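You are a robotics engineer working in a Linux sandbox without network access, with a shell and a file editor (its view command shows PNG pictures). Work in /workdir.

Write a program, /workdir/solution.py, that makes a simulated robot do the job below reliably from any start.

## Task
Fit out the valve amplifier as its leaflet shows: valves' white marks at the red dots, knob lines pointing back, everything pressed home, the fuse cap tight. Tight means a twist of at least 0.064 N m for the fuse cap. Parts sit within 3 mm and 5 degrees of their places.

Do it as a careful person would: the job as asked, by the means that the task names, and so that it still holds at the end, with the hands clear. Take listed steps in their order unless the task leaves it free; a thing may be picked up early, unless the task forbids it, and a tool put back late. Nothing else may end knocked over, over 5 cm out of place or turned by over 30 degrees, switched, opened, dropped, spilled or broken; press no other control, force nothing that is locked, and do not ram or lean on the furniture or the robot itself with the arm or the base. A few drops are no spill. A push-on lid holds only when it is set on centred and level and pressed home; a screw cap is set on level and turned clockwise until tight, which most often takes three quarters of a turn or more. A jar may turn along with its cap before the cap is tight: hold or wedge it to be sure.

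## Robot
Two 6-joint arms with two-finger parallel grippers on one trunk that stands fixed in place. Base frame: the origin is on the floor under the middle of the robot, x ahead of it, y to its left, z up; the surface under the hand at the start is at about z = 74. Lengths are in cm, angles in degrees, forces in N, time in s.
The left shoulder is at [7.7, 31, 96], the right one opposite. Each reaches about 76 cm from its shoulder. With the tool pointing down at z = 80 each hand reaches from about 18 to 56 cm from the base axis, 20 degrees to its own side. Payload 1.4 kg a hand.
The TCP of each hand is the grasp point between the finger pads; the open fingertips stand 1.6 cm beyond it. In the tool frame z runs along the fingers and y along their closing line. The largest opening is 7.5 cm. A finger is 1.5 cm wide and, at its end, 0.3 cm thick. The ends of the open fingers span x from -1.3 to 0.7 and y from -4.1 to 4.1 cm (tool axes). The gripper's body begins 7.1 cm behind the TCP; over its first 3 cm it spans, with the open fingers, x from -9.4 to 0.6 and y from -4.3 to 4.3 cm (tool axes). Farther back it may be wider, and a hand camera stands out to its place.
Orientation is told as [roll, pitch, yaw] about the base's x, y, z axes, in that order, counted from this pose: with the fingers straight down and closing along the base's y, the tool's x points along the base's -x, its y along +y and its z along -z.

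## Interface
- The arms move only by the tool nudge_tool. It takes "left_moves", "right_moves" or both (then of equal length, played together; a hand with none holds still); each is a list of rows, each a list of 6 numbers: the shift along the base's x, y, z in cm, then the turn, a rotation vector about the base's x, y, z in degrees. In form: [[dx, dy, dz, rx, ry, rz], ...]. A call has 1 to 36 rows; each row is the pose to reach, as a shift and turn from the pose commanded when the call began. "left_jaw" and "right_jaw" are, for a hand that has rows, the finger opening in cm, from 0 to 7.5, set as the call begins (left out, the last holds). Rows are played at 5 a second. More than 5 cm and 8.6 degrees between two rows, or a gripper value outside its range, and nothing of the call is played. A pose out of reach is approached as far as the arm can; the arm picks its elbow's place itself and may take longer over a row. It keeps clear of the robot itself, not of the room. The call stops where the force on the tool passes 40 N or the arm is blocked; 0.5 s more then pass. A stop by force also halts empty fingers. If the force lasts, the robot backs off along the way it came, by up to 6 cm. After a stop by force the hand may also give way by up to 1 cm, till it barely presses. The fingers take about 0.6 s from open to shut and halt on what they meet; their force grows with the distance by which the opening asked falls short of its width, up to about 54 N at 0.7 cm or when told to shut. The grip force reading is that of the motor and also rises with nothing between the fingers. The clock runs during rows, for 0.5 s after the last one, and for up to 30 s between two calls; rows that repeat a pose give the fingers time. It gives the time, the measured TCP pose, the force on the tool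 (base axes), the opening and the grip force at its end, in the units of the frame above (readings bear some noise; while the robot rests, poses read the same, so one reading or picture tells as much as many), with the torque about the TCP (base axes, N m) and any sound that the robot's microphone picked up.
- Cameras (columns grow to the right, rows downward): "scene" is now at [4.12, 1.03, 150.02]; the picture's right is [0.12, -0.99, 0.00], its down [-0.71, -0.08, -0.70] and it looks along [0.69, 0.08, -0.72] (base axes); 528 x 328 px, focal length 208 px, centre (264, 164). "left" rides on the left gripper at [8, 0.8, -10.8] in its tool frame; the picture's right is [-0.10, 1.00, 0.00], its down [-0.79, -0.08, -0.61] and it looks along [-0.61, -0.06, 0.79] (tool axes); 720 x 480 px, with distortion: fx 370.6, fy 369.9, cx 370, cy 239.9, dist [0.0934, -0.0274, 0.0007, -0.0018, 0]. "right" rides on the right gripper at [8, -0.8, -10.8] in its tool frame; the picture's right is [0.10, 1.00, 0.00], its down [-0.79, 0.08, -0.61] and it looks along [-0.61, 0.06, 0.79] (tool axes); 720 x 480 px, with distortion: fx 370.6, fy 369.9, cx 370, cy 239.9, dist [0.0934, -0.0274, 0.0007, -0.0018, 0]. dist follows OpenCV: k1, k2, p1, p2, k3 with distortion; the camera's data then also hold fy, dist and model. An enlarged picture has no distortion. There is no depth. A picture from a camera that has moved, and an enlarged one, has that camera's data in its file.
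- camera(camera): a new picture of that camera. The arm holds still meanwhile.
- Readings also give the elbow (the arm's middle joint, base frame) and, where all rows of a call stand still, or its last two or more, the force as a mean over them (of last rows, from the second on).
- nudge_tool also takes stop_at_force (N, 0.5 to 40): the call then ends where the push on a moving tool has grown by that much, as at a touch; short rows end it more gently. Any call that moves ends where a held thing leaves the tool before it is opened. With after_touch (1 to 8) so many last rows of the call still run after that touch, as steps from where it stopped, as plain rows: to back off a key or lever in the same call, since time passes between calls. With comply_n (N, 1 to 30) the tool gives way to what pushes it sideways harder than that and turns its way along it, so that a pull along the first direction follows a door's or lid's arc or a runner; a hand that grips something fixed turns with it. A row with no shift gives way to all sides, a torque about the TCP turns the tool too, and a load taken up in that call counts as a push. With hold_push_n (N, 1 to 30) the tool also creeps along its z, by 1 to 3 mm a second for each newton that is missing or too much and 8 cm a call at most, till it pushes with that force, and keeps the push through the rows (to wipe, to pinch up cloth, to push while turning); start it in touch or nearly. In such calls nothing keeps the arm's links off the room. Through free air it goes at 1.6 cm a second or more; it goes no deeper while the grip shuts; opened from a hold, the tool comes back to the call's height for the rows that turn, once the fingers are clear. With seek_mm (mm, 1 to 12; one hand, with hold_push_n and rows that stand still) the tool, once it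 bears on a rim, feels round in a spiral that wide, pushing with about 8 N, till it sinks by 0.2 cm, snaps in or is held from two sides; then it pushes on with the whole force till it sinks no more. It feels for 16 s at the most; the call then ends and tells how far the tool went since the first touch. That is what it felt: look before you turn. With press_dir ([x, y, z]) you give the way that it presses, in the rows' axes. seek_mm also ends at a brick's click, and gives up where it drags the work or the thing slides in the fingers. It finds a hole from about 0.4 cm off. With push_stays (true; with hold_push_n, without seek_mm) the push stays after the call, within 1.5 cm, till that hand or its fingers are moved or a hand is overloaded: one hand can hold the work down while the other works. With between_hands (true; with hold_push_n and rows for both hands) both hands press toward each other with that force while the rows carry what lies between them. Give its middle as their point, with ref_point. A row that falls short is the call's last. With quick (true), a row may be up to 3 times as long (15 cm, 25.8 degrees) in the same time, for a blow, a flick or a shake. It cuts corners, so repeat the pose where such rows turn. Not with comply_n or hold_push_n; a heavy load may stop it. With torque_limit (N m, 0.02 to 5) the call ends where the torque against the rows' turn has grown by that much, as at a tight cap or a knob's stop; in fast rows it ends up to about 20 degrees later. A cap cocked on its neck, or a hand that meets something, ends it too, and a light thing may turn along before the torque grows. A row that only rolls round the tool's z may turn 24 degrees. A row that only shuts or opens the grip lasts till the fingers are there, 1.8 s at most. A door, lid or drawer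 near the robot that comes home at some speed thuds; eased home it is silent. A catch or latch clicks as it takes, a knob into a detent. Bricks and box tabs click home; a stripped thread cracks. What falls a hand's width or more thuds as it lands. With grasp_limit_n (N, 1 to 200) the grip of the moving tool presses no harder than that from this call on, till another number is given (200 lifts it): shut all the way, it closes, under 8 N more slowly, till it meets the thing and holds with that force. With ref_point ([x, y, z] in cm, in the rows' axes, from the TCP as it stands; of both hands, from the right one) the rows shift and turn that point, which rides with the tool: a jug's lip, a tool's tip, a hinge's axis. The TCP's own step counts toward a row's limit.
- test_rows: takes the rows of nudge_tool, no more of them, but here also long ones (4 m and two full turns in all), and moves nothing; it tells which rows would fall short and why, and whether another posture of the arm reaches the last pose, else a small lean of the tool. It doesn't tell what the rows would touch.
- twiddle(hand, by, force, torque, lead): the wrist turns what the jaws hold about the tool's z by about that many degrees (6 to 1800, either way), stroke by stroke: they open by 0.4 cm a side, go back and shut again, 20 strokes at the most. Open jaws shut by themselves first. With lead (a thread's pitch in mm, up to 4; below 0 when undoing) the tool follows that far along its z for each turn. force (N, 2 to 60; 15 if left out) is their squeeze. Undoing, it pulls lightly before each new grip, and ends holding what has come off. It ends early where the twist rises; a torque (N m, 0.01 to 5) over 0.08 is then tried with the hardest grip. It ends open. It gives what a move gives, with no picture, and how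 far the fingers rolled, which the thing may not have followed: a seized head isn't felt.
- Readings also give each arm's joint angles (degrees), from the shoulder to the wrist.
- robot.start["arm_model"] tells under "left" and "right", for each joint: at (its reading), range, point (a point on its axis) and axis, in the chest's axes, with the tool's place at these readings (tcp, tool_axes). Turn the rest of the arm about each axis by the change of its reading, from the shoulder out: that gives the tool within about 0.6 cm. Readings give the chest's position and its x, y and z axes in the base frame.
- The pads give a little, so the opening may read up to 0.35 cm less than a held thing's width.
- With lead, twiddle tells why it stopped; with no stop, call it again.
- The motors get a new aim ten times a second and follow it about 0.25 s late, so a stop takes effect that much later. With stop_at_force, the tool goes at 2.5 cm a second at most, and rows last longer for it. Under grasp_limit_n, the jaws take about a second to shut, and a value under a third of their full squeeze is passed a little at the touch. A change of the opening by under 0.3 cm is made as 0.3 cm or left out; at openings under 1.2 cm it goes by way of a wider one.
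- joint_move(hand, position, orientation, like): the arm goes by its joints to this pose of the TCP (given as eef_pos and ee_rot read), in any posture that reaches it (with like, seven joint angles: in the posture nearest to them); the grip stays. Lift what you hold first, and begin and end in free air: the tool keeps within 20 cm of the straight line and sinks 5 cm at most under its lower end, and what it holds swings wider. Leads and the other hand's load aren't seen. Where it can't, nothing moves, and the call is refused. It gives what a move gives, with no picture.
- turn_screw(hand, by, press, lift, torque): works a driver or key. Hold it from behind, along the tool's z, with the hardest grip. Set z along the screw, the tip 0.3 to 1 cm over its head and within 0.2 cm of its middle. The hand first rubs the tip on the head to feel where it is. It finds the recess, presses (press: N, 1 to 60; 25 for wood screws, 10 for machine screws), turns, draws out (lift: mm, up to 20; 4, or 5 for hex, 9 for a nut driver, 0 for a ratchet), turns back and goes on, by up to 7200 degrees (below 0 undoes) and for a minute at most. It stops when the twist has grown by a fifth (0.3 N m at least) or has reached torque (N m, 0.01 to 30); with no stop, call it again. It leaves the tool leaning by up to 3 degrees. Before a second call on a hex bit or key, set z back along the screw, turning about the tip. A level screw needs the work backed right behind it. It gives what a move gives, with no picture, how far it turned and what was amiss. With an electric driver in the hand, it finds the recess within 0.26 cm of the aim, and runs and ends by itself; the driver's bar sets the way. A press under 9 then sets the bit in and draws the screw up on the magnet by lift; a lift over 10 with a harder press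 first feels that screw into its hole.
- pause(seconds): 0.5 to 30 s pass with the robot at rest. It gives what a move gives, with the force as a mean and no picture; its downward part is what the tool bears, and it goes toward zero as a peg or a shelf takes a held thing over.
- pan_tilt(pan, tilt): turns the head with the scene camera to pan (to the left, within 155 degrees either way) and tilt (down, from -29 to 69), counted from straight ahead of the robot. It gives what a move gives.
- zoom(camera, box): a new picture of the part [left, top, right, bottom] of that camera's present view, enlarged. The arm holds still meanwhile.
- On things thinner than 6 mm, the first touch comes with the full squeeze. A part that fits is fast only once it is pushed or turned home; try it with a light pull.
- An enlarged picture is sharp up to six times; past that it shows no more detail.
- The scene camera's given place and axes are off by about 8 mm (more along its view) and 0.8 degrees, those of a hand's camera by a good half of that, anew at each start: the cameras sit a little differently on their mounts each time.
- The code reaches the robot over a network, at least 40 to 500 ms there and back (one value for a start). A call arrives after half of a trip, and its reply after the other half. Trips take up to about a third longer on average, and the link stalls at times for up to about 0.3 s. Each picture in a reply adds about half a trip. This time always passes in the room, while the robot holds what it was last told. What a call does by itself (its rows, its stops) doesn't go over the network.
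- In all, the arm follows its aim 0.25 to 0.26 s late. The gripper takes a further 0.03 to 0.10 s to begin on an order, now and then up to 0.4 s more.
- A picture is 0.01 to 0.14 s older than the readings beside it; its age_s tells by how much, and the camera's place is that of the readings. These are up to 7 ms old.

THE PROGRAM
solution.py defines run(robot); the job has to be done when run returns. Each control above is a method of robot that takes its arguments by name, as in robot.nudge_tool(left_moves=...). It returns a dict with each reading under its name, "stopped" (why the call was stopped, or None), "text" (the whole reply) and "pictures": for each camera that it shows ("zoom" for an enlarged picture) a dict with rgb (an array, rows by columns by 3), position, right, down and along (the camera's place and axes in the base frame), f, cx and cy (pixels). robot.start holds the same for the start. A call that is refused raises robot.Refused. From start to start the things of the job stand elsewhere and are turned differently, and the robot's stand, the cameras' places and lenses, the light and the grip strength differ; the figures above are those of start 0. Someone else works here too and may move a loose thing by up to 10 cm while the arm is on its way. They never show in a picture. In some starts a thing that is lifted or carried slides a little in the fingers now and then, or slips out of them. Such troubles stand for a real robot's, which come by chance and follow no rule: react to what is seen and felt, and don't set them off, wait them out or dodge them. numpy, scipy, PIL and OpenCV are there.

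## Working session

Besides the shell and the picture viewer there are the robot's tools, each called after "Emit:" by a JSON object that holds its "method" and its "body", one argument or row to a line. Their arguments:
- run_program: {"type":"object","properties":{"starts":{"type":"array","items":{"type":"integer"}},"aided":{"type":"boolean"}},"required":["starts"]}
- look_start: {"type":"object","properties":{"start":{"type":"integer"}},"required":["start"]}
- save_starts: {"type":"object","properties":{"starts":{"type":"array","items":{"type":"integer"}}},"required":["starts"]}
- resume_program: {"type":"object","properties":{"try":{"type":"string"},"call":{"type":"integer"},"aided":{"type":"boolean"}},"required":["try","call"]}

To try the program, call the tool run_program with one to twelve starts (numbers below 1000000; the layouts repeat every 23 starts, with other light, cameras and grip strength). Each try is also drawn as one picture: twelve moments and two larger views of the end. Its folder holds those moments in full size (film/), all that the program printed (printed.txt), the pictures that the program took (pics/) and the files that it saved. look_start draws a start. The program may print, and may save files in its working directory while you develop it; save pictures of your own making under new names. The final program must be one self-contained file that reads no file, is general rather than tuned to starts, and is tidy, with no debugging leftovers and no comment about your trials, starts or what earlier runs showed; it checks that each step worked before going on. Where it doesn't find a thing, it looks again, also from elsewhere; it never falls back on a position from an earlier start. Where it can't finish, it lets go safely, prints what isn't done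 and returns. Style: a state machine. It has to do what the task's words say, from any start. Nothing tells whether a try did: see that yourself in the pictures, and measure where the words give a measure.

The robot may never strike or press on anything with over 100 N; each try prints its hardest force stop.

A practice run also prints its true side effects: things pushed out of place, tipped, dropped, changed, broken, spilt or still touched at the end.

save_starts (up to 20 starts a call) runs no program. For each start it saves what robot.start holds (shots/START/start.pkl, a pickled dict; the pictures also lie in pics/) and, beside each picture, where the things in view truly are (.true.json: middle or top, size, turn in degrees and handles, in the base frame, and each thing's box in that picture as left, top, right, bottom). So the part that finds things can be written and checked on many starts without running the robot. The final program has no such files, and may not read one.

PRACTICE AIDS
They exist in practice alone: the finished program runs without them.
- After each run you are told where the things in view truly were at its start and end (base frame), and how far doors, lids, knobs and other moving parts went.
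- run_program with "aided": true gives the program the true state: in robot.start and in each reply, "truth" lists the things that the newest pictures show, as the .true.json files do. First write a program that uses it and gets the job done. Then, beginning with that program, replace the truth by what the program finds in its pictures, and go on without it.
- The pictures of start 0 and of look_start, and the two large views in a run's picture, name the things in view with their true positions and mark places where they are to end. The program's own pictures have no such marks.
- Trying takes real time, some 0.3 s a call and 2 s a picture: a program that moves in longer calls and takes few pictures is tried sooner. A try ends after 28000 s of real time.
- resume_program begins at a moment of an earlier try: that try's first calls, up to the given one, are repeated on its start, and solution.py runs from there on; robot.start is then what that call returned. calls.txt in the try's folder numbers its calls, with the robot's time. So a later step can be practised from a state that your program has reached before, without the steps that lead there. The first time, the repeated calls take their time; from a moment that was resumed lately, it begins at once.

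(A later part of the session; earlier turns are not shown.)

```bash
cd /workdir && cat src/plan.py src/find.py
```

```text
# ---------------------------------------------------------------- planning

SLACK = 1.4      # cm by which the jaws are opened wider than the part that they go for
SHALLOW = 0.6    # cm by which the fingers reach less far down a part that is only moved aside
APRON = Box((-30, -20, 0), (-13, 21, 0))    # where parts may be put aside, in front of the amplifier

# How a part is held and where it goes: onto its seat or, with a spot, to that pose on the table.
Plan = collections.namedtuple("Plan", "cost arm lean pick_heading seat_heading spot", defaults=[None])


class Room:
    """What stands on the table, as far as it has been found."""

    def __init__(self):
        self.parts = parts_in_order()
        self.amplifier = Amplifier([part for part in self.parts if isinstance(part, Valve)])
        self.blocks = [Block("valve block", 12.5, 12.5, 2.0, list(itertools.product((-3.6, 3.6), repeat=2))),
                       Block("fuse block", 3.6, 5.0, 1.6, [(0.0, 0.0)])]
        for part in self.parts:
            part.holder = {Valve: self.blocks[0], Fuse: self.blocks[1]}.get(type(part))

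    def riders(self, thing):
        """The parts that stand in a block, or that are fitted to the amplifier."""
        return [part for part in self.parts if part.holder is thing]

    def standing(self):
        """The things that stand on the table itself and matter to what is left to do."""
        return self.blocks + self.riders(None)

    def missing(self):
        return [thing for thing in self.standing() if thing.place is None]

    def forget(self, thing):
        """Have a thing looked for anew; for a part that stands in a block, that block."""
        thing = thing.holder or thing
        thing.likeness = 0.0
        thing.former = thing.former if thing.place is None else thing.place[:3, 3]
        for each in [thing] + self.riders(thing):
            each.place, each.turn_seen = None, False
        if thing in self.blocks:
            thing.clear()

    def furniture(self, without=None):
        """The amplifier's and the blocks' solids."""
        found = [(block.body, block.place) for block in self.blocks if block is not without and block.place is not None]
        if without is not self.amplifier and self.amplifier.place is not None:
            found += [(shape, self.amplifier.place @ at) for shape, at in FITTINGS + CHASSIS]
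        return found

    def loose(self, without=None):
        parts = [(part.body, part.place) for part in self.parts if part is not without and part.place is not None]
        return parts + [solid for block in self.blocks for solid in block.stand_ins]

    def solids(self, without=None):
        walls = [(wall, self.amplifier.place) for wall in WALLS if self.amplifier.place is not None]
        return self.furniture(without) + self.loose(without) + walls

    def screens(self, thing, place=None):
        """What may hide a thing, each with the margin by which it does. No other part shares its place."""
        loose = [(shape, at, 0.08) for shape, at in self.loose(thing)
                 if place is None or np.linalg.norm((at - place)[:3, 3]) > 1.0]
        return [(*solid, -0.06) for solid in self.furniture(thing)] + loose + [(ROBOT_PLATE, np.eye(4), 0.3)]

    def seat(self, part):
        return self.amplifier.place @ part.seat

    def place_amplifier(self, place):
        self.amplifier.place = place
        for part in self.riders(self.amplifier):
            part.place = self.seat(part)


def own_clearance(arm, q, skin):
    """Gap between the hand and the robot's own body, by which the robot judges its commands."""
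    points = apply(arm.kinematics.frames(q)[2], skin)
    return min(ROBOT_PLATE.distance(points).min(), SHOULDER.distance(points - arm.kinematics.foot).min()) - 0.2


def clearance(arm, q, skin, solids):
    """Least gap round the hand in a posture; the fingertips may come closer than the rest."""
    points = apply(arm.belief.tool(q), skin)
    allowance = np.interp(skin[:, 2], (0.0, 1.6), (0.0, 0.6))
    gap = min((points[:, 2] - TABLE + 1.5 * allowance).min(), own_clearance(arm, q, skin))
    for shape, place in solids:
        local = apply(inverse(place), points)
        if (np.maximum(local.min(axis=0) - shape.high, shape.low - local.max(axis=0)) < gap).all():
            gap = min(gap, (shape.distance(local) + allowance).min())
    return gap


def strain(arm, q):
    """How awkward a posture is for the arm: 0 when easy, infinite when it cannot be taken."""
    if q is None:
        return math.inf
    limits = arm.kinematics.limits
    spare = min((q - limits[:, 0]).min(), (limits[:, 1] - q).min(), q[2] - arm.kinematics.crank - 22)
    return math.inf if spare < 4 else 12 / spare + (abs(q[4] - 90) / 50) ** 2


def awkwardness(arm, tool, skin, solids, close, clear):
    """Cost of working at a pose, which is left by the shifts close, past things, and clear, in the open."""
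    cost, gap = 0.0, math.inf
    for k, shift in enumerate([0, *close, *clear]):
        q = arm.belief.joints_for(shifted(tool, shift))
        cost = max(cost, strain(arm, q))
        if cost < math.inf and k <= len(close):
            gap = min(gap, clearance(arm, q, skin, solids))
        if cost == math.inf or gap < 0.1:
            return math.inf
    return cost + 3 * max(0.0, 1.3 - gap) ** 2 / gap ** 0.5


def cheapest(plans):
    return min((plan for plan in plans if plan is not None and plan.cost < math.inf), key=lambda plan: plan.cost, default=None)


class Planner:
    """Finds the arm and the hold that take a part from where it stands to its seat."""

    def __init__(self, room, arms, part):
        self.room, self.arms, self.part = room, arms, part
        self.solids, self.wide = room.solids(without=part), Gripper(part.width + SLACK).skin()
        self.snug = Gripper(part.width + 0.7).skin()
        self.seatings = sorted((Plan(self.seating(arm, lean, turn), arm, lean, turn, turn)
                                for arm in arms for lean in part.leans for turn in part.turns), key=lambda plan: plan.cost)

    def best(self):
        direct = self.direct()
        if self.part.holder is not None or direct is not None and direct.cost < 5:
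            return direct
        return cheapest([direct, self.by_way_of_spot()])

    def seating(self, arm, lean, turn):
        """Cost of a hold at the seat. To press, the command has to lead far beyond where the hand stays."""
        part = self.part
        tool = self.room.seat(part) @ part.hold(turn, lean)
        cost = awkwardness(arm, tool, self.snug, self.solids, [2.5 * UP], [(part.gates[0] + 4) * UP])
        if cost < math.inf and part.fastening == "press":
            q = arm.belief.joints_for(tool)
            for force in (15.0, 28.0):
                led = q + arm.wind_up(q, force, inverse(part.hold(turn, lean))[:3, 3])
                cost += 4 * max(0.0, 0.6 - own_clearance(arm, led, self.snug)) + 10 * (not arm.allows(led))
        return cost + (turn / 70) ** 2 + ((lean - 25) / 20) ** 2

    def picking(self, arm, tool):
        back = -tool[:3, 2]
        return awkwardness(arm, tool, self.wide, self.solids, (3 * UP, 3 * back, 7 * back), (8 * UP, 11 * back))

    def direct(self):
        """A round part may be taken from any side; one with a stripe only from the side that its seat asks for."""
        part, best, tried = self.part, None, set()
        for plan in self.seatings:
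            if plan.cost >= (best.cost if best else math.inf):
                break
            if part.badge or (plan.arm, plan.lean) not in tried:
                tried.add((plan.arm, plan.lean))
                for heading in [plan.seat_heading] if part.badge else range(-180, 180, 15):
                    cost = plan.cost + self.picking(plan.arm, part.place @ part.hold(heading, plan.lean))
                    best = cheapest([best, plan._replace(cost=cost, pick_heading=heading)])
        return best

    def by_way_of_spot(self):
        """Take the part by its top however that can be done, and stand it where it can be taken for its seat."""
        part, seating = self.part, cheapest(self.seatings)

        def by_top(arm, lean, heading, place):
            tool = place @ part.hold(heading, lean, SHALLOW)
            cost = awkwardness(arm, tool, self.wide, self.solids, [-k * tool[:3, 2] for k in (2, 4, 7)], ())
            return Plan(cost + (lean / 50) ** 2, arm, lean, heading, heading, place)

        first = cheapest(by_top(arm, lean, heading, part.place) for arm in self.arms
                         for lean in range(-40, 51, 5) for heading in range(-180, 180, 10))
        if first is None or seating is None:
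            return None
        first = cheapest(by_top(first.arm, first.lean + lean, first.pick_heading + turn, part.place)
                         for lean in (-2.5, 0, 2.5) for turn in (-6, -3, 0, 3, 6))
        points = [point for point in apply(self.room.amplifier.place, APRON.grid(4.0, 0.0))
                  if all(shape.distance(apply(inverse(at), point + UP)) > 6 for shape, at in self.solids)]
        plans = []
        for point, yaw in itertools.product(points, range(0, 360, 20)):
            plan = by_top(first.arm, first.lean, first.pick_heading, pose(point, rot_z(yaw)))
            if plan.cost < 3:
                again = self.picking(seating.arm, plan.spot @ part.hold(seating.seat_heading, seating.lean))
                plans.append(plan._replace(cost=first.cost + plan.cost + again + seating.cost))
        return cheapest(plans)


def plan_sweep(room, arm, part, plan):
    """The range of headings through which the hand can turn the part on its seat."""
    solids, skin = room.solids(without=part), Gripper(part.width + 1.0).skin()

    def limit(step):
        heading = plan.seat_heading
        while abs(heading - plan.seat_heading) < 60:
            q = arm.belief.joints_for(room.seat(part) @ part.hold(heading + step, plan.lean))
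            if strain(arm, q) > 3 or clearance(arm, q, skin, solids) < 0.9:
                break
            heading += step
        return heading

    return limit(-5), limit(5)


def plan_view(room, arms, point, distance, turn, lean_wanted):
    """An arm and a pose from which its camera sees the point in the free half of its picture."""
    solids, skin, options = room.solids(), Gripper(7.5).skin(), []
    facing = bearing(room.amplifier.place[:3, 0]) + turn
    for arm in arms:
        for heading in range(-180, 180, 15):
            for lean in range(lean_wanted - 40, lean_wanted + 31, 10):
                R = hand_rotation(facing + heading, lean)
                eye = point - distance * R @ arm.mount[:3, :3] @ unit(vec(0, -0.3, 1))
                tool = pose(eye - R @ arm.mount[:3, 3], R)
                q = arm.belief.joints_for(tool)
                cost = strain(arm, q) + (heading / 45) ** 2 + ((lean - lean_wanted) / 18) ** 2
                if cost < math.inf:
                    options.append((cost, len(options), arm, q, tool, eye))
    for _, _, arm, q, tool, eye in sorted(options):
        screened = hidden(point[None], eye, [(ROBOT_PLATE, np.eye(4), 1.0)])[0]
        if not screened and clearance(arm, q, skin, solids) > 2.5:
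            return arm, tool
    return None, None


def plan_route(arm, goal, skin, solids):
    """Postures that lead the hand to the goal with room to spare: straight there, or up and over."""
    first, last = arm.joints, arm.belief.joints_for(goal)
    if last is None:
        return None
    ends = [(arm.belief.tool(q)[:3, 3], clearance(arm, q, skin, solids)) for q in (first, last)]
    least = min(0.3, ends[0][1] - 0.2, ends[1][1] - 0.2)

    def shortfall(start, end):
        worst = 0.0
        for share in np.linspace(0, 1, 3 + int(np.abs(end - start).max() / 2.5))[1:]:
            q = start + share * (end - start)
            here, gap = arm.belief.tool(q)[:3, 3], clearance(arm, q, skin, solids)
            if gap < least:
                return math.inf
            worst = max(worst, min([3.0] + [min(room - 0.15, 1.0) + 0.15 * np.linalg.norm(here - at) for at, room in ends]) - gap)
        return worst

    def exits(q):
        """Ways from a posture up into the open, each with its length."""
        T, found = arm.belief.tool(q), [(0.0, [q])]
        inward = unit((arm.kinematics.foot - T[:3, 3]) * (1, 1, 0))
        for top, back in itertools.product((89, 95, 101, 107), (0, 6, 13, -7)):
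            rise = top - T[2, 3]
            way = [arm.belief.joints_for(shifted(T, UP * rise * share + inward * back * share ** 2)) for share in (0.33, 0.67, 1.0)]
            if rise > 0 and all(step is not None and arm.allows(step) for step in way):
                found.append((rise + abs(back), [q] + way))
        return found

    known, best = {}, (math.inf, None)

    def leg(way):
        if id(way) not in known:
            known[id(way)] = max((shortfall(a, b) for a, b in zip(way, way[1:])), default=0.0)
        return known[id(way)]

    options = [(a + b, out, back) for (a, out), (b, back) in itertools.product(exits(first), exits(last))]
    for _, out, back in sorted(options, key=lambda option: option[0]):
        worst = max(leg(out), leg(back))
        if worst < best[0]:
            worst = max(worst, shortfall(out[-1], back[-1]))
        if worst < best[0]:
            best = worst, out[1:] + back[::-1]
        if worst <= 0:
            break
    return best[1]
# ------------------------------------------------------ finding things from afar

ZONE = Box((-32, -50, 0), (20, 40, 0))    # where things are looked for, round the amplifier


def ramp(values, low, high):
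    return np.clip((values - low) / (high - low), 0, 1)


class Finding:
    """Where a fit puts a thing that stands upright at a known height, and how sure that is."""

    def __init__(self, subject, fit, camera, height):
        found, eye = camera @ fit.T @ subject.spin, camera[:3, 3]
        ray = found[:3, 3] - eye
        self.place = pose(eye + ray * (height - eye[2]) / ray[2], rot_z(bearing(found[:3, 0])))
        self.fit, self.turn_seen, self.likeness, self.match = fit, subject.turn_seen, 0.0, 0


class Outlook:
    """A camera's present view, in which things are looked for by their colours and then, enlarged, by their edges."""

    def __init__(self, viewer, view, room):
        self.viewer, self.view, self.room, self.camera = viewer, view, room, viewer.camera
        self.eye, self.back = self.camera[:3, 3], inverse(self.camera)
        table = self.eye * (1, 1, 0) + UP * TABLE + disc(100, 2.0)
        table = table[self.sees(table) & (table[:, 0] > 0)]
        grey = np.median(view.sample(self.pixels(table)) if len(table) > 20 else view.rgb.reshape(-1, 3), axis=0)
        shade = np.log((cv2.GaussianBlur(view.rgb, (0, 0), 0.8) + 6) / (grey + 6))
        red, blue, light = shade[..., 0] - shade[..., 1], shade[..., 2] - shade[..., 1], shade.max(axis=2)
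        warm = ramp(red - blue, 0.25, 0.45) * ramp(-blue - 0.3 * red, -0.05, 0.1)
        yellow = ramp(-blue - 1.5 * red, 0.0, 0.15)
        self.colours = [ramp(red + 0.8 * blue, 0.25, 0.5) * ramp(red, 0.3, 0.5), warm * yellow, warm * (1 - yellow),
                        ramp(blue - red, 0.25, 0.5), ramp(-light, 0.35, 0.65), ramp(light, 0.15, 0.35)]

    def pixels(self, points):
        return self.view.project(apply(self.back, points))

    def shows(self, points):
        return self.view.contains(self.pixels(points)) & (apply(self.back, points)[..., 2] > 5)

    def sees(self, points, without=None):
        """Which points are in the picture with nothing known in front of them."""
        seen = self.shows(points)
        screens = self.room.screens(without) + moved_screens(self.camera, self.viewer.hand(0.15))
        seen[seen] = ~hidden(points[seen], self.eye, screens)
        return seen

    def likeness(self, thing, points, yaw=0.0):
        """How well the picture has the thing's colours if it stands at each of the points."""
        return np.mean([self.view.sample(self.pixels(points[:, None] + swatch.points @ rot_z(yaw).T),
                                         self.colours[swatch.colour]) @ swatch.weights for swatch in thing.swatches], axis=0)

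    def likeness_in_place(self, thing):
        return self.likeness(thing, thing.place[None, :3, 3], bearing(thing.place[:3, 0]))[0]

    def guesses(self, thing, around, zone):
        """The best few poses in a zone round a pose at which the picture has the thing's colours."""
        points = apply(around, zone.grid(thing.grain, 0.0))
        tell = thing.swatches[0].points[0, 2] * UP
        points, options = points[self.shows(points + tell)], []
        for yaw in bearing(around[:3, 0]) + np.array(thing.yaws if len(points) else []):
            score = self.likeness(thing, points, yaw)
            options.append(np.c_[points, np.full(len(points), yaw), score][score > 0.3])
        options, found = np.concatenate(options or [np.zeros((0, 5))]), []
        options = options[self.sees(options[:, :3] + tell, without=thing)]
        while len(options) and len(found) < 5:
            best = options[options[:, 4].argmax()]
            found.append(pose(best[:3], rot_z(best[3])))
            options = options[(np.linalg.norm(options[:, :3] - best[:3], axis=1) > 6 * thing.grain)
                              | (np.abs(wrap(2 * (options[:, 3] - best[3]))) > 50)]
        return found

    def close_up(self, thing, places):
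        return self.viewer.close_up(np.concatenate([apply(place, thing.body.corners()) for place in places]), 3.0)

    def measure(self, thing, guess, view, doubt):
        subject = Subject(thing, self.back @ guess, self.viewer, self.room)
        fit = subject.fit(view, variances(doubt, doubt, max(0.3 * doubt, self.viewer.doubt), 0.7, 0.7, 6.0))
        finding = Finding(subject, fit, self.camera, guess[2, 3])
        if fit.support > GOOD:
            finding.match = thing.match(view, fit.T @ subject.spin, subject.screens(fit.T))
        if thing.swatches:
            finding.likeness = self.likeness(thing, finding.place[None, :3, 3], bearing(finding.place[:3, 0]))[0]
        return finding

    def find(self, thing, around, zone):
        """The best finding of a thing that stands on the table, or None."""
        findings = []
        for guess in self.guesses(thing, around, zone):
            finding = self.measure(thing, guess, self.close_up(thing, [guess]), 1.3 * thing.grain)
            if finding.fit.support > 0.6 and finding.likeness > 0.4:
                findings.append(finding)
                if finding.fit.support > 0.75:
                    break
        return max(findings, key=lambda finding: finding.fit.support + finding.likeness, default=None)

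    def fill(self, block):
        """Tell in which holes of the block those of its parts stand that are not yet known, and how they are turned."""
        parts = [part for part in self.room.riders(block) if not part.turn_seen]
        places = {hole: block.place @ pose((*hole, parts[0].stands)) for hole in block.unknown}
        largest = max((part.body for part in parts), key=lambda body: body.top)
        if parts[0].place is None:
            block.stand_ins = [(largest, place) for place in places.values()]
        view = self.close_up(parts[0], places.values())
        for part, hole in itertools.product(parts, places):
            finding = self.measure(part, places[hole], view, 0.12)
            block.evidence[part.name, hole] += min(1.0, finding.fit.count / 300) * (finding.fit.support - 0.45) + 0.5 * finding.match
        order = max(itertools.permutations(places, len(parts)),
                    key=lambda order: math.fsum(block.evidence[part.name, hole] for part, hole in zip(parts, order)))
        for part, hole in zip(parts, order):
            part.place = places[hole]
        block.stand_ins = [(largest, places[hole]) for hole in places
                           if hole not in order and max(block.evidence[part.name, hole] for part in parts) > -0.15]
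        for part, hole in zip(parts, order):
            finding = self.measure(part, part.place, view, 0.12)
            part.place[:3, :3], part.turn_seen = finding.place[:3, :3], finding.turn_seen
            if part.turn_seen:
                block.unknown.remove(hole)
        if all(part.turn_seen for part in parts):
            block.stand_ins = []

    def look_for(self, things):
        """Note the places of those things that are in view, and of the parts that stand in them."""
        for thing in things:
            finding = self.find(thing, self.room.amplifier.place, ZONE)
            if finding is not None:
                thing.place, thing.turn_seen = finding.place, finding.turn_seen
                if self.room.riders(thing):
                    self.fill(thing)


class Coverage:
    """How likely each spot of the table is to hold a missing thing."""

    def __init__(self, room):
        cells = ZONE.grid(4.0, 1.0)
        cells = cells[room.amplifier.body.distance(cells) > 1]
        self.cells, self.looks = apply(room.amplifier.place, cells), 0
        self.odds = np.exp(-(np.linalg.norm(cells, axis=1) / 35) ** 2)
        self.odds[ROBOT_PLATE.distance(self.cells * (1, 1, 0) + UP * ROBOT_PLATE.middle[2]) < 0.5] *= 0.05
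        for thing in room.missing():
            if thing.former is not None:
                self.odds *= 1 + 9 * (np.linalg.norm((self.cells - thing.former)[:, :2], axis=1) < 12)

    def note(self, outlook):
        self.odds[outlook.sees(self.cells)] *= 0.2
        self.looks += 1

    def next_spot(self):
        nearness = np.exp(-np.square(self.cells[:, None] - self.cells).sum(axis=2) / 10.0 ** 2)
        best = int((self.odds * (nearness @ self.odds)).argmax())
        self.odds *= 1 - 0.5 * nearness[best]
        self.looks += 0.25
        return self.cells[best]
```

```bash
cd /workdir && python3 tools/sum.py 049 | cut -c1-220; cat exp/dbg.py; cat exp/f1.py exp/u.py exp/r.py; cat tools/ed.py; cat tools/seg.sh
```

```text
049_start100 looks 0  | rectifier insp1 | shield pr1 | cap 12 0.01 -0.01 0.41 0.4
049_start102 looks 4  | rectifier pr1 insp1 | output L pr1 | shield pr1 | small knob pr1 | large knob aside1 | cap 10 0.04 0.06 0.52 0.44
     #307 slid shield 0.94 [0.78, -0.09, 0.04, -0.64, -5.91, -0.03]
049_start109 looks 0  | rectifier insp9 | shield pr1 | cap 9 0.02 0.02 0.28 0.3
     #23 TROUBLE inspect rectifier Trouble('its stripe is not to be seen')
     #325 slid shield 0.96 [0.72, -0.23, 0.65, -1.78, -5.37, 0.01]
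049_start110 looks 0  | rectifier insp1 | output L ins1 pr1 insp3 | shield pr1 | small knob pr1 | large knob pr1 aside1 | cap 8 0.04 0.02 0.44 0.41
     #151 held output L 0.72 [-0.46, 0.07, 0.26, 0.31, 2.99, 1.22]
     #268 slid shield 0.92 [0.81, 0.0, 0.0, 0.07, -6.49, 0.0]
     #484 lift stopped in row 6 (left hand): the held thing left the tool; the commanded pose is now the 
     #483 TROUBLE lift large knob Stopped('the left arm stopped in row 6 (left hand): the held thing left the tool; the 
     TROUBLE lift stopped in row 6 (left hand): the held thing left the tool; the commanded pose is now the 
049_start111 looks 0  | rectifier ins3 pr1 insp1 | output R pr1 | output L ins1 | shield ins2 pr6 looks30 aside1 | cap 0 
     #326 TROUBLE align shield Trouble('its seat is not where it was')
     #362 TROUBLE align shield Trouble('its seat is not where it was')
     #433 held shield 0.95 [-0.46, 0.17, 0.08, 1.34, 3.61, -0.02]
     #445 held shield 0.27 [0.0, 0.0, 0.0, 0.0, 0.0, 0.0]
     #451 held shield 0.38 [0.0, 0.0, 0.0, 0.0, 0.0, 0.0]
     #415 TROUBLE press shield Trouble('it does not go home')
     #458 held shield 0.10 [0.0, 0.0, 0.0, 0.0, 0.0, 0.0]
     #475 TROUBLE approach shield Trouble('it is not where it was')
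     #584 TROUBLE choose shield Trouble('it is not to be found')
     #691 TROUBLE choose shield Trouble('it is not to be found')
     #798 TROUBLE choose shield Trouble('it is not to be found')
049_start112 looks 0  | rectifier pr1 | driver insp2 | cap 11 0.03 0.07 0.32 0.4
049_start113 looks 7  | rectifier pr1 | driver insp1 | small knob aside1 | cap 16 0.01 0.02 0.41 0.32
     #249 TROUBLE carry shield Trouble('its seat is not where it was')
     #259 TROUBLE carry shield Trouble('its seat is not where it was')
049_start114 looks 0  | output R pr1 | driver insp2 | shield pr5 | cap 10 0.0 0.15 0.4 0.33
     #299 slid shield 0.90 [-0.68, 0.21, -0.16, 1.58, 5.04, 0.01]
     #312 held shield 0.93 [-0.59, 0.1, 0.1, 0.76, 4.59, -0.01]
     #323 slid shield 0.96 [0.83, -0.17, 0.74, -1.05, -5.24, 0.0]
import pickle, time, traceback, copy, base64
np.set_printoptions(precision=2,suppress=True,linewidth=220)
LOGF=open('log.txt','w'); KEEPF=open('keep.pkl','wb'); JOB=[None]; LAST={}
def log(*a): print(*a,file=LOGF,flush=True)
def keep(**k): pickle.dump(k,KEEPF); KEEPF.flush()
def ncall(): return JOB[0].link.robot._n-1+globals().get('OFFSET',0)
def truth_of(part):
    j=JOB[0]; c=[t for t in j.link.reading.get('truth') or [] if part is not None and t['name']==TRUE_NAME.get(part.name,part.name)]
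    at=(j.arm.tool@j.arm.held)[:3,3] if j.arm is not None and j.arm.held is not None and part is j.part else part.place[:3,3] if part is not None and part.place is not None else 0
    return min(c,key=lambda t:np.linalg.norm(vec(*t['centre'])-at)) if c else None
def tstr(t): return '' if t is None else 'T%s/%g/%g'%(tuple(t['centre']),t['yaw']+90,t['tilt'])
def snapshot(j):
    robot=j.link.robot; reading=j.link.reading; j.link.robot=j.link.reading=None; rgb=[a.lens.rgb for a in j.arms+[j.head]]
    for a in j.arms+[j.head]: a.lens.rgb=None
    first=j.__dict__.pop('prepare',None); b=freeze(j)
    j.link.robot,j.link.reading=robot,reading
    for a,r in zip(j.arms+[j.head],rgb): a.lens.rgb=r
    return b
class _P(pickle.Pickler):
    def persistent_id(s,o): return o.__name__ if isinstance(o,type) and globals().get(o.__name__) is o and (o.__name__=='Plan' or o.__module__ not in ('builtins','collections')) and not o.__module__.startswith(('numpy','scipy')) else None
class _U(pickle.Unpickler):
    def persistent_load(s,n): return globals()[n]
def freeze(o):
    import io; f=io.BytesIO(); _P(f,4).dump(o); return f.getvalue()
def thaw(b):
    import io; return _U(io.BytesIO(b)).load()
Arm.force=property(lambda s:vec(*(s.link.reading.get(s.side+'_mean force') or s.link.reading[s.side+'_wrist_force'])))
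_call=Link.call
def call(s,name,**k):
    r=_call(s,name,**k); j=JOB[0]; a=j.arm if j else None
    extra=[l for l in r['text'].split('\n') if l.startswith('heard') or 'short' in l or 'seek_mm' in k and not l.startswith(('left','right','chest','head','time'))]
    if a is not None and (j.verbose or extra or r['stopped']):
        rows=k.get(a.side+'_moves'); cmd=stepped(a.command,np.array(rows[-1])) if rows else a.command; qc=a.kinematics.solve(cmd)
        where='off=%s'%j.offset()[[0,1,2,3,4,5]] if a.held is not None else 'p=%s'%a.tool[:3,3]
        log(f"   #{ncall()} {name[:5]}{len(rows or [])} t={r['time']:.0f} {where} tr={None if qc is None else qc-a.joints} Fz={a.force[2]:.0f} Mz={r[a.side+'_torque'][2]} o={a.opening}/{r[a.side+'_finger_force']}",tstr(truth_of(j.part)),r['stopped'] or '',*extra)
    return r
Link.call=call
_vinit=View.__init__
def vinit(s,p): _vinit(s,p); s.n=ncall() if JOB[0] else -1
View.__init__=vinit
def _wrap(f,kind):
    def g(arm,view,thing,room,*a,**k):
        views=[view]
        j=JOB[0]; before=arm.tool; held=arm.held; place=thing.place; t=time.process_time(); snap=snapshot(j)
        fit=f(arm,view,thing,room,*a,**k)
        keep(kind=kind,name=thing.name,ns=[v.n for v in views],side=arm.side,job=snap,reading={k:v for k,v in j.link.reading.items() if k not in('pictures',)},T=fit.T,support=fit.support,count=fit.count)
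        more=''
        if kind in('held','slid'): more='dheld=%s'%own_step(arm.held,held)
        elif thing is not room.amplifier: more='at=%s %.0f d=%s %s'%(thing.place[:3,3],rotvec(thing.place[:3,:3])[2],difference(thing.place,place)[[0,1,2,5]],tstr(truth_of(thing)))
        if fit.count>8 or thing is not room.amplifier: log(f'  #{views[-1].n} {kind} {thing.name} {fit.support:.2f}/{fit.count} dtool={difference(arm.tool,before)}',more,'off=%s'%j.offset() if arm.held is not None else '','%.1fs'%(time.process_time()-t))
        return fit
    return g
sight=_wrap(sight,'sight'); sight_held=_wrap(sight_held,'held'); sight_slid=_wrap(sight_slid,'slid')
_hul=Job.height_under_load
def hul(j,f):
    snap=snapshot(j); h=_hul(j,f); keep(kind='load',name='amplifier',n=ncall(),job=snap,h=h); log(f'  #{ncall()} height {h:.2f} read {j.offset()[2]:.2f} at {f} N',tstr(truth_of(j.part))); return h
Job.height_under_load=hul
class Halt(BaseException): pass
STATES='prepare find_amplifier survey search choose inspect approach reach grasp lift set_aside carry align insert press lower set_on screw regrip release check retake recover finish'.split()+globals().get('MORE_STATES',[])
def _state(name):
    f=getattr(Job,name)
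    def g(j):
        p=j.plan
        log(f"[{ncall()}] {name} {j.part and j.part.name} t={j.link.reading['time']:.0f} cpu={time.process_time():.0f}",(p.arm.side,p.lean,p.pick_heading,p.seat_heading,round(float(p.cost),1),None if p.spot is None else p.spot[:2,3]) if name=='approach' else '')
        keep(kind='state',name=name,part=j.part and j.part.name,n=ncall(),job=snapshot(j))
        if globals().get('UNTIL') and UNTIL(j,name): raise Halt()
        try: return f(j)
        except (Trouble,j.link.robot.Refused) as e: log('TROUBLE',name,j.part and j.part.name,repr(e)); raise
    g.__name__=name; setattr(Job,name,g)
for _n in STATES: _state(_n)
def drive(j,first=None):
    JOB[0]=j
    if first: j.prepare=getattr(j,first)
    try: j.run()
    except Halt: pass
    except Exception: log(traceback.format_exc()); print(traceback.format_exc()[-600:])
_seated=sight_seated
def sight_seated(arm,view,part,room):
    snap=snapshot(JOB[0]); fit,off=_seated(arm,view,part,room)
    keep(kind='seated',name=part.name,ns=[view.n],side=arm.side,job=snap,reading={k:v for k,v in JOB[0].link.reading.items() if k!='pictures'},T=fit.T,support=fit.support,count=fit.count)
    log(f'  #{view.n} seated {part.name} {fit.support:.2f}/{fit.count} off={off}',tstr(truth_of(part))); return fit,off
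def resumed(robot,blob):
    j=thaw(base64.b64decode(blob)); j.link.robot,j.link.reading,j.link.sounds=robot,robot.start,[]; JOB[0]=j; return j
Job.verbose=True

SEEN={}
def note_truth(r):
    for t in r.get('truth') or []:
        if JOB[0] and JOB[0].part is None: SEEN[(t['name'],tuple(t['centre']))]=t
_pic=Viewer.picture
def pic(s):
    r=s.link.robot.camera(camera=s.name); note_truth(r); return View(r['pictures'][s.name])
Viewer.picture=pic
_oinit=Outlook.__init__
def oinit(s,viewer,view,room):
    _oinit(s,viewer,view,room); keep(kind='outlook',name=viewer.name,n=view.n,job=snapshot(JOB[0]),reading={k:v for k,v in JOB[0].link.reading.items() if k!='pictures'}); log(f'  #{view.n} outlook {viewer.name} eye={s.eye}')
Outlook.__init__=oinit
_meas=Outlook.measure
def meas(s,thing,guess,view,doubt):
    t=time.process_time(); f=_meas(s,thing,guess,view,doubt)
    keep(kind='measure',name=thing.name,n=view.n,o=s.view.n,viewer=s.viewer.name,guess=guess,doubt=doubt,T=f.fit.T,support=f.fit.support,count=f.fit.count,place=f.place,likeness=f.likeness,job=snapshot(JOB[0]))
    log(f'  #{view.n} measure {thing.name} guess={guess[:2,3]} -> {f.place[:2,3]} {bearing(f.place[:3,0]):.0f}{"*" if f.turn_seen else ""} s={f.fit.support:.2f}/{f.fit.count} like={f.likeness:.2f} m={f.match} {time.process_time()-t:.1f}s')
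    return f
Outlook.measure=meas
def compare(j):
    room=j.room; T=list(SEEN.values()); keep(kind='truth',truth=T)
    a=[t for t in T if t['name']=='valve amplifier']
    if not a or room.amplifier.place is None: return
    A=pose((*a[0]['centre'][:2],74),rot_z(a[0]['yaw']+90))@pose((-.2,.1,0)); W=A@inverse(room.amplifier.place)
    log('CMP amp',own_step(room.amplifier.place,A)[[0,1,5]])
    for th in room.blocks+room.parts:
        c=[t for t in T if t['name']==TRUE_NAME.get(th.name,th.name)]
        if th.place is None: log('CMP',th.name,'MISSING',[t['centre'] for t in c]); continue
        P=W@th.place
        if not c: log('CMP',th.name,'no truth',P[:2,3]); continue
        t=min(c,key=lambda t:np.linalg.norm(P[:2,3]-t['centre'][:2]))
        log('CMP',th.name,P[:2,3]-t['centre'][:2],('%.0f%s'%(wrap(bearing(P[:3,0])-t['yaw']-90),'' if th.turn_seen or th.angular else '?')) if th.badge or th.angular else '')
def run(robot):
    j=Job(robot); JOB[0]=j; drive(j)
UNTIL=lambda j,name: name=="choose"
def run(robot):
    j=resumed(robot,BLOB)
    for p,f in zip(j.room.parts,parts_in_order()):
        k={a:getattr(p,a) for a in ('place','holder','turn_seen','former','likeness')}; p.__dict__.clear(); p.__dict__.update(f.__dict__); p.__dict__.update(k)
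    j.room.amplifier.valves=j.room.parts[:4]
    for b in j.room.blocks:
        if not hasattr(b,'unknown'):
            b.clear()
            if b.place is not None and b.name=='valve block':
                b.unknown=[h for h in b.holes if any(not p.turn_seen and p.place is not None and np.linalg.norm(apply(b.place,(*h,2))-p.place[:3,3])<2 for p in j.room.riders(b))]
    if isinstance(j.origin,np.ndarray) and j.arm.held is not None: j.origin=(j.arm.belief.joints_for(j.origin@inverse(j.arm.held)),j.arm.held.copy())
    drive(j,STATE)
class F:
    def __init__(s,p): s.p='/workdir/'+p; s.s=open(s.p).read()
    def rep(s,a,b):
        assert a in s.s,'missing: '+a
        s.s=s.s.replace(a,b); open(s.p,'w').write(s.s); return s
    def between(s,a,b,new):
        i=s.s.index(a); k=s.s.index(b,i) if b else len(s.s); s.s=s.s[:i]+new+s.s[k:]; open(s.p,'w').write(s.s); return s
#!/bin/bash
# seg.sh RUNDIR from to : log lines between call numbers
awk -v a=$2 -v b=$3 '{ if (match($0,/^ *[#\[][0-9]+/)) { s=substr($0,RSTART,RLENGTH); gsub(/[^0-9]/,"",s); n=s+0 } if (n>=a && n<=b) print }' /workdir/runs/$1/log.txt | sed -e 's/ tr=\[[^]]*\]//; s/stopped in row [0-9]* ([a-z]* hand): //; s/; the commanded pose is now the measured one//; s/ cpu=[0-9]*//; s/ t=[0-9]*//; s/dtool=\[0. 0. 0. 0. 0. 0.\]//; s/  */ /g' | cut -c1-${W:-170}
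```

```bash
cd /workdir; ls; ls runs 2>/dev/null | tail -5
```

```text
__pycache__
b.sh
bak
exp
mk.sh
pics
runs
shots
solution.py
src
start0
tools
view
049_start110
049_start111
049_start112
049_start113
049_start114
```

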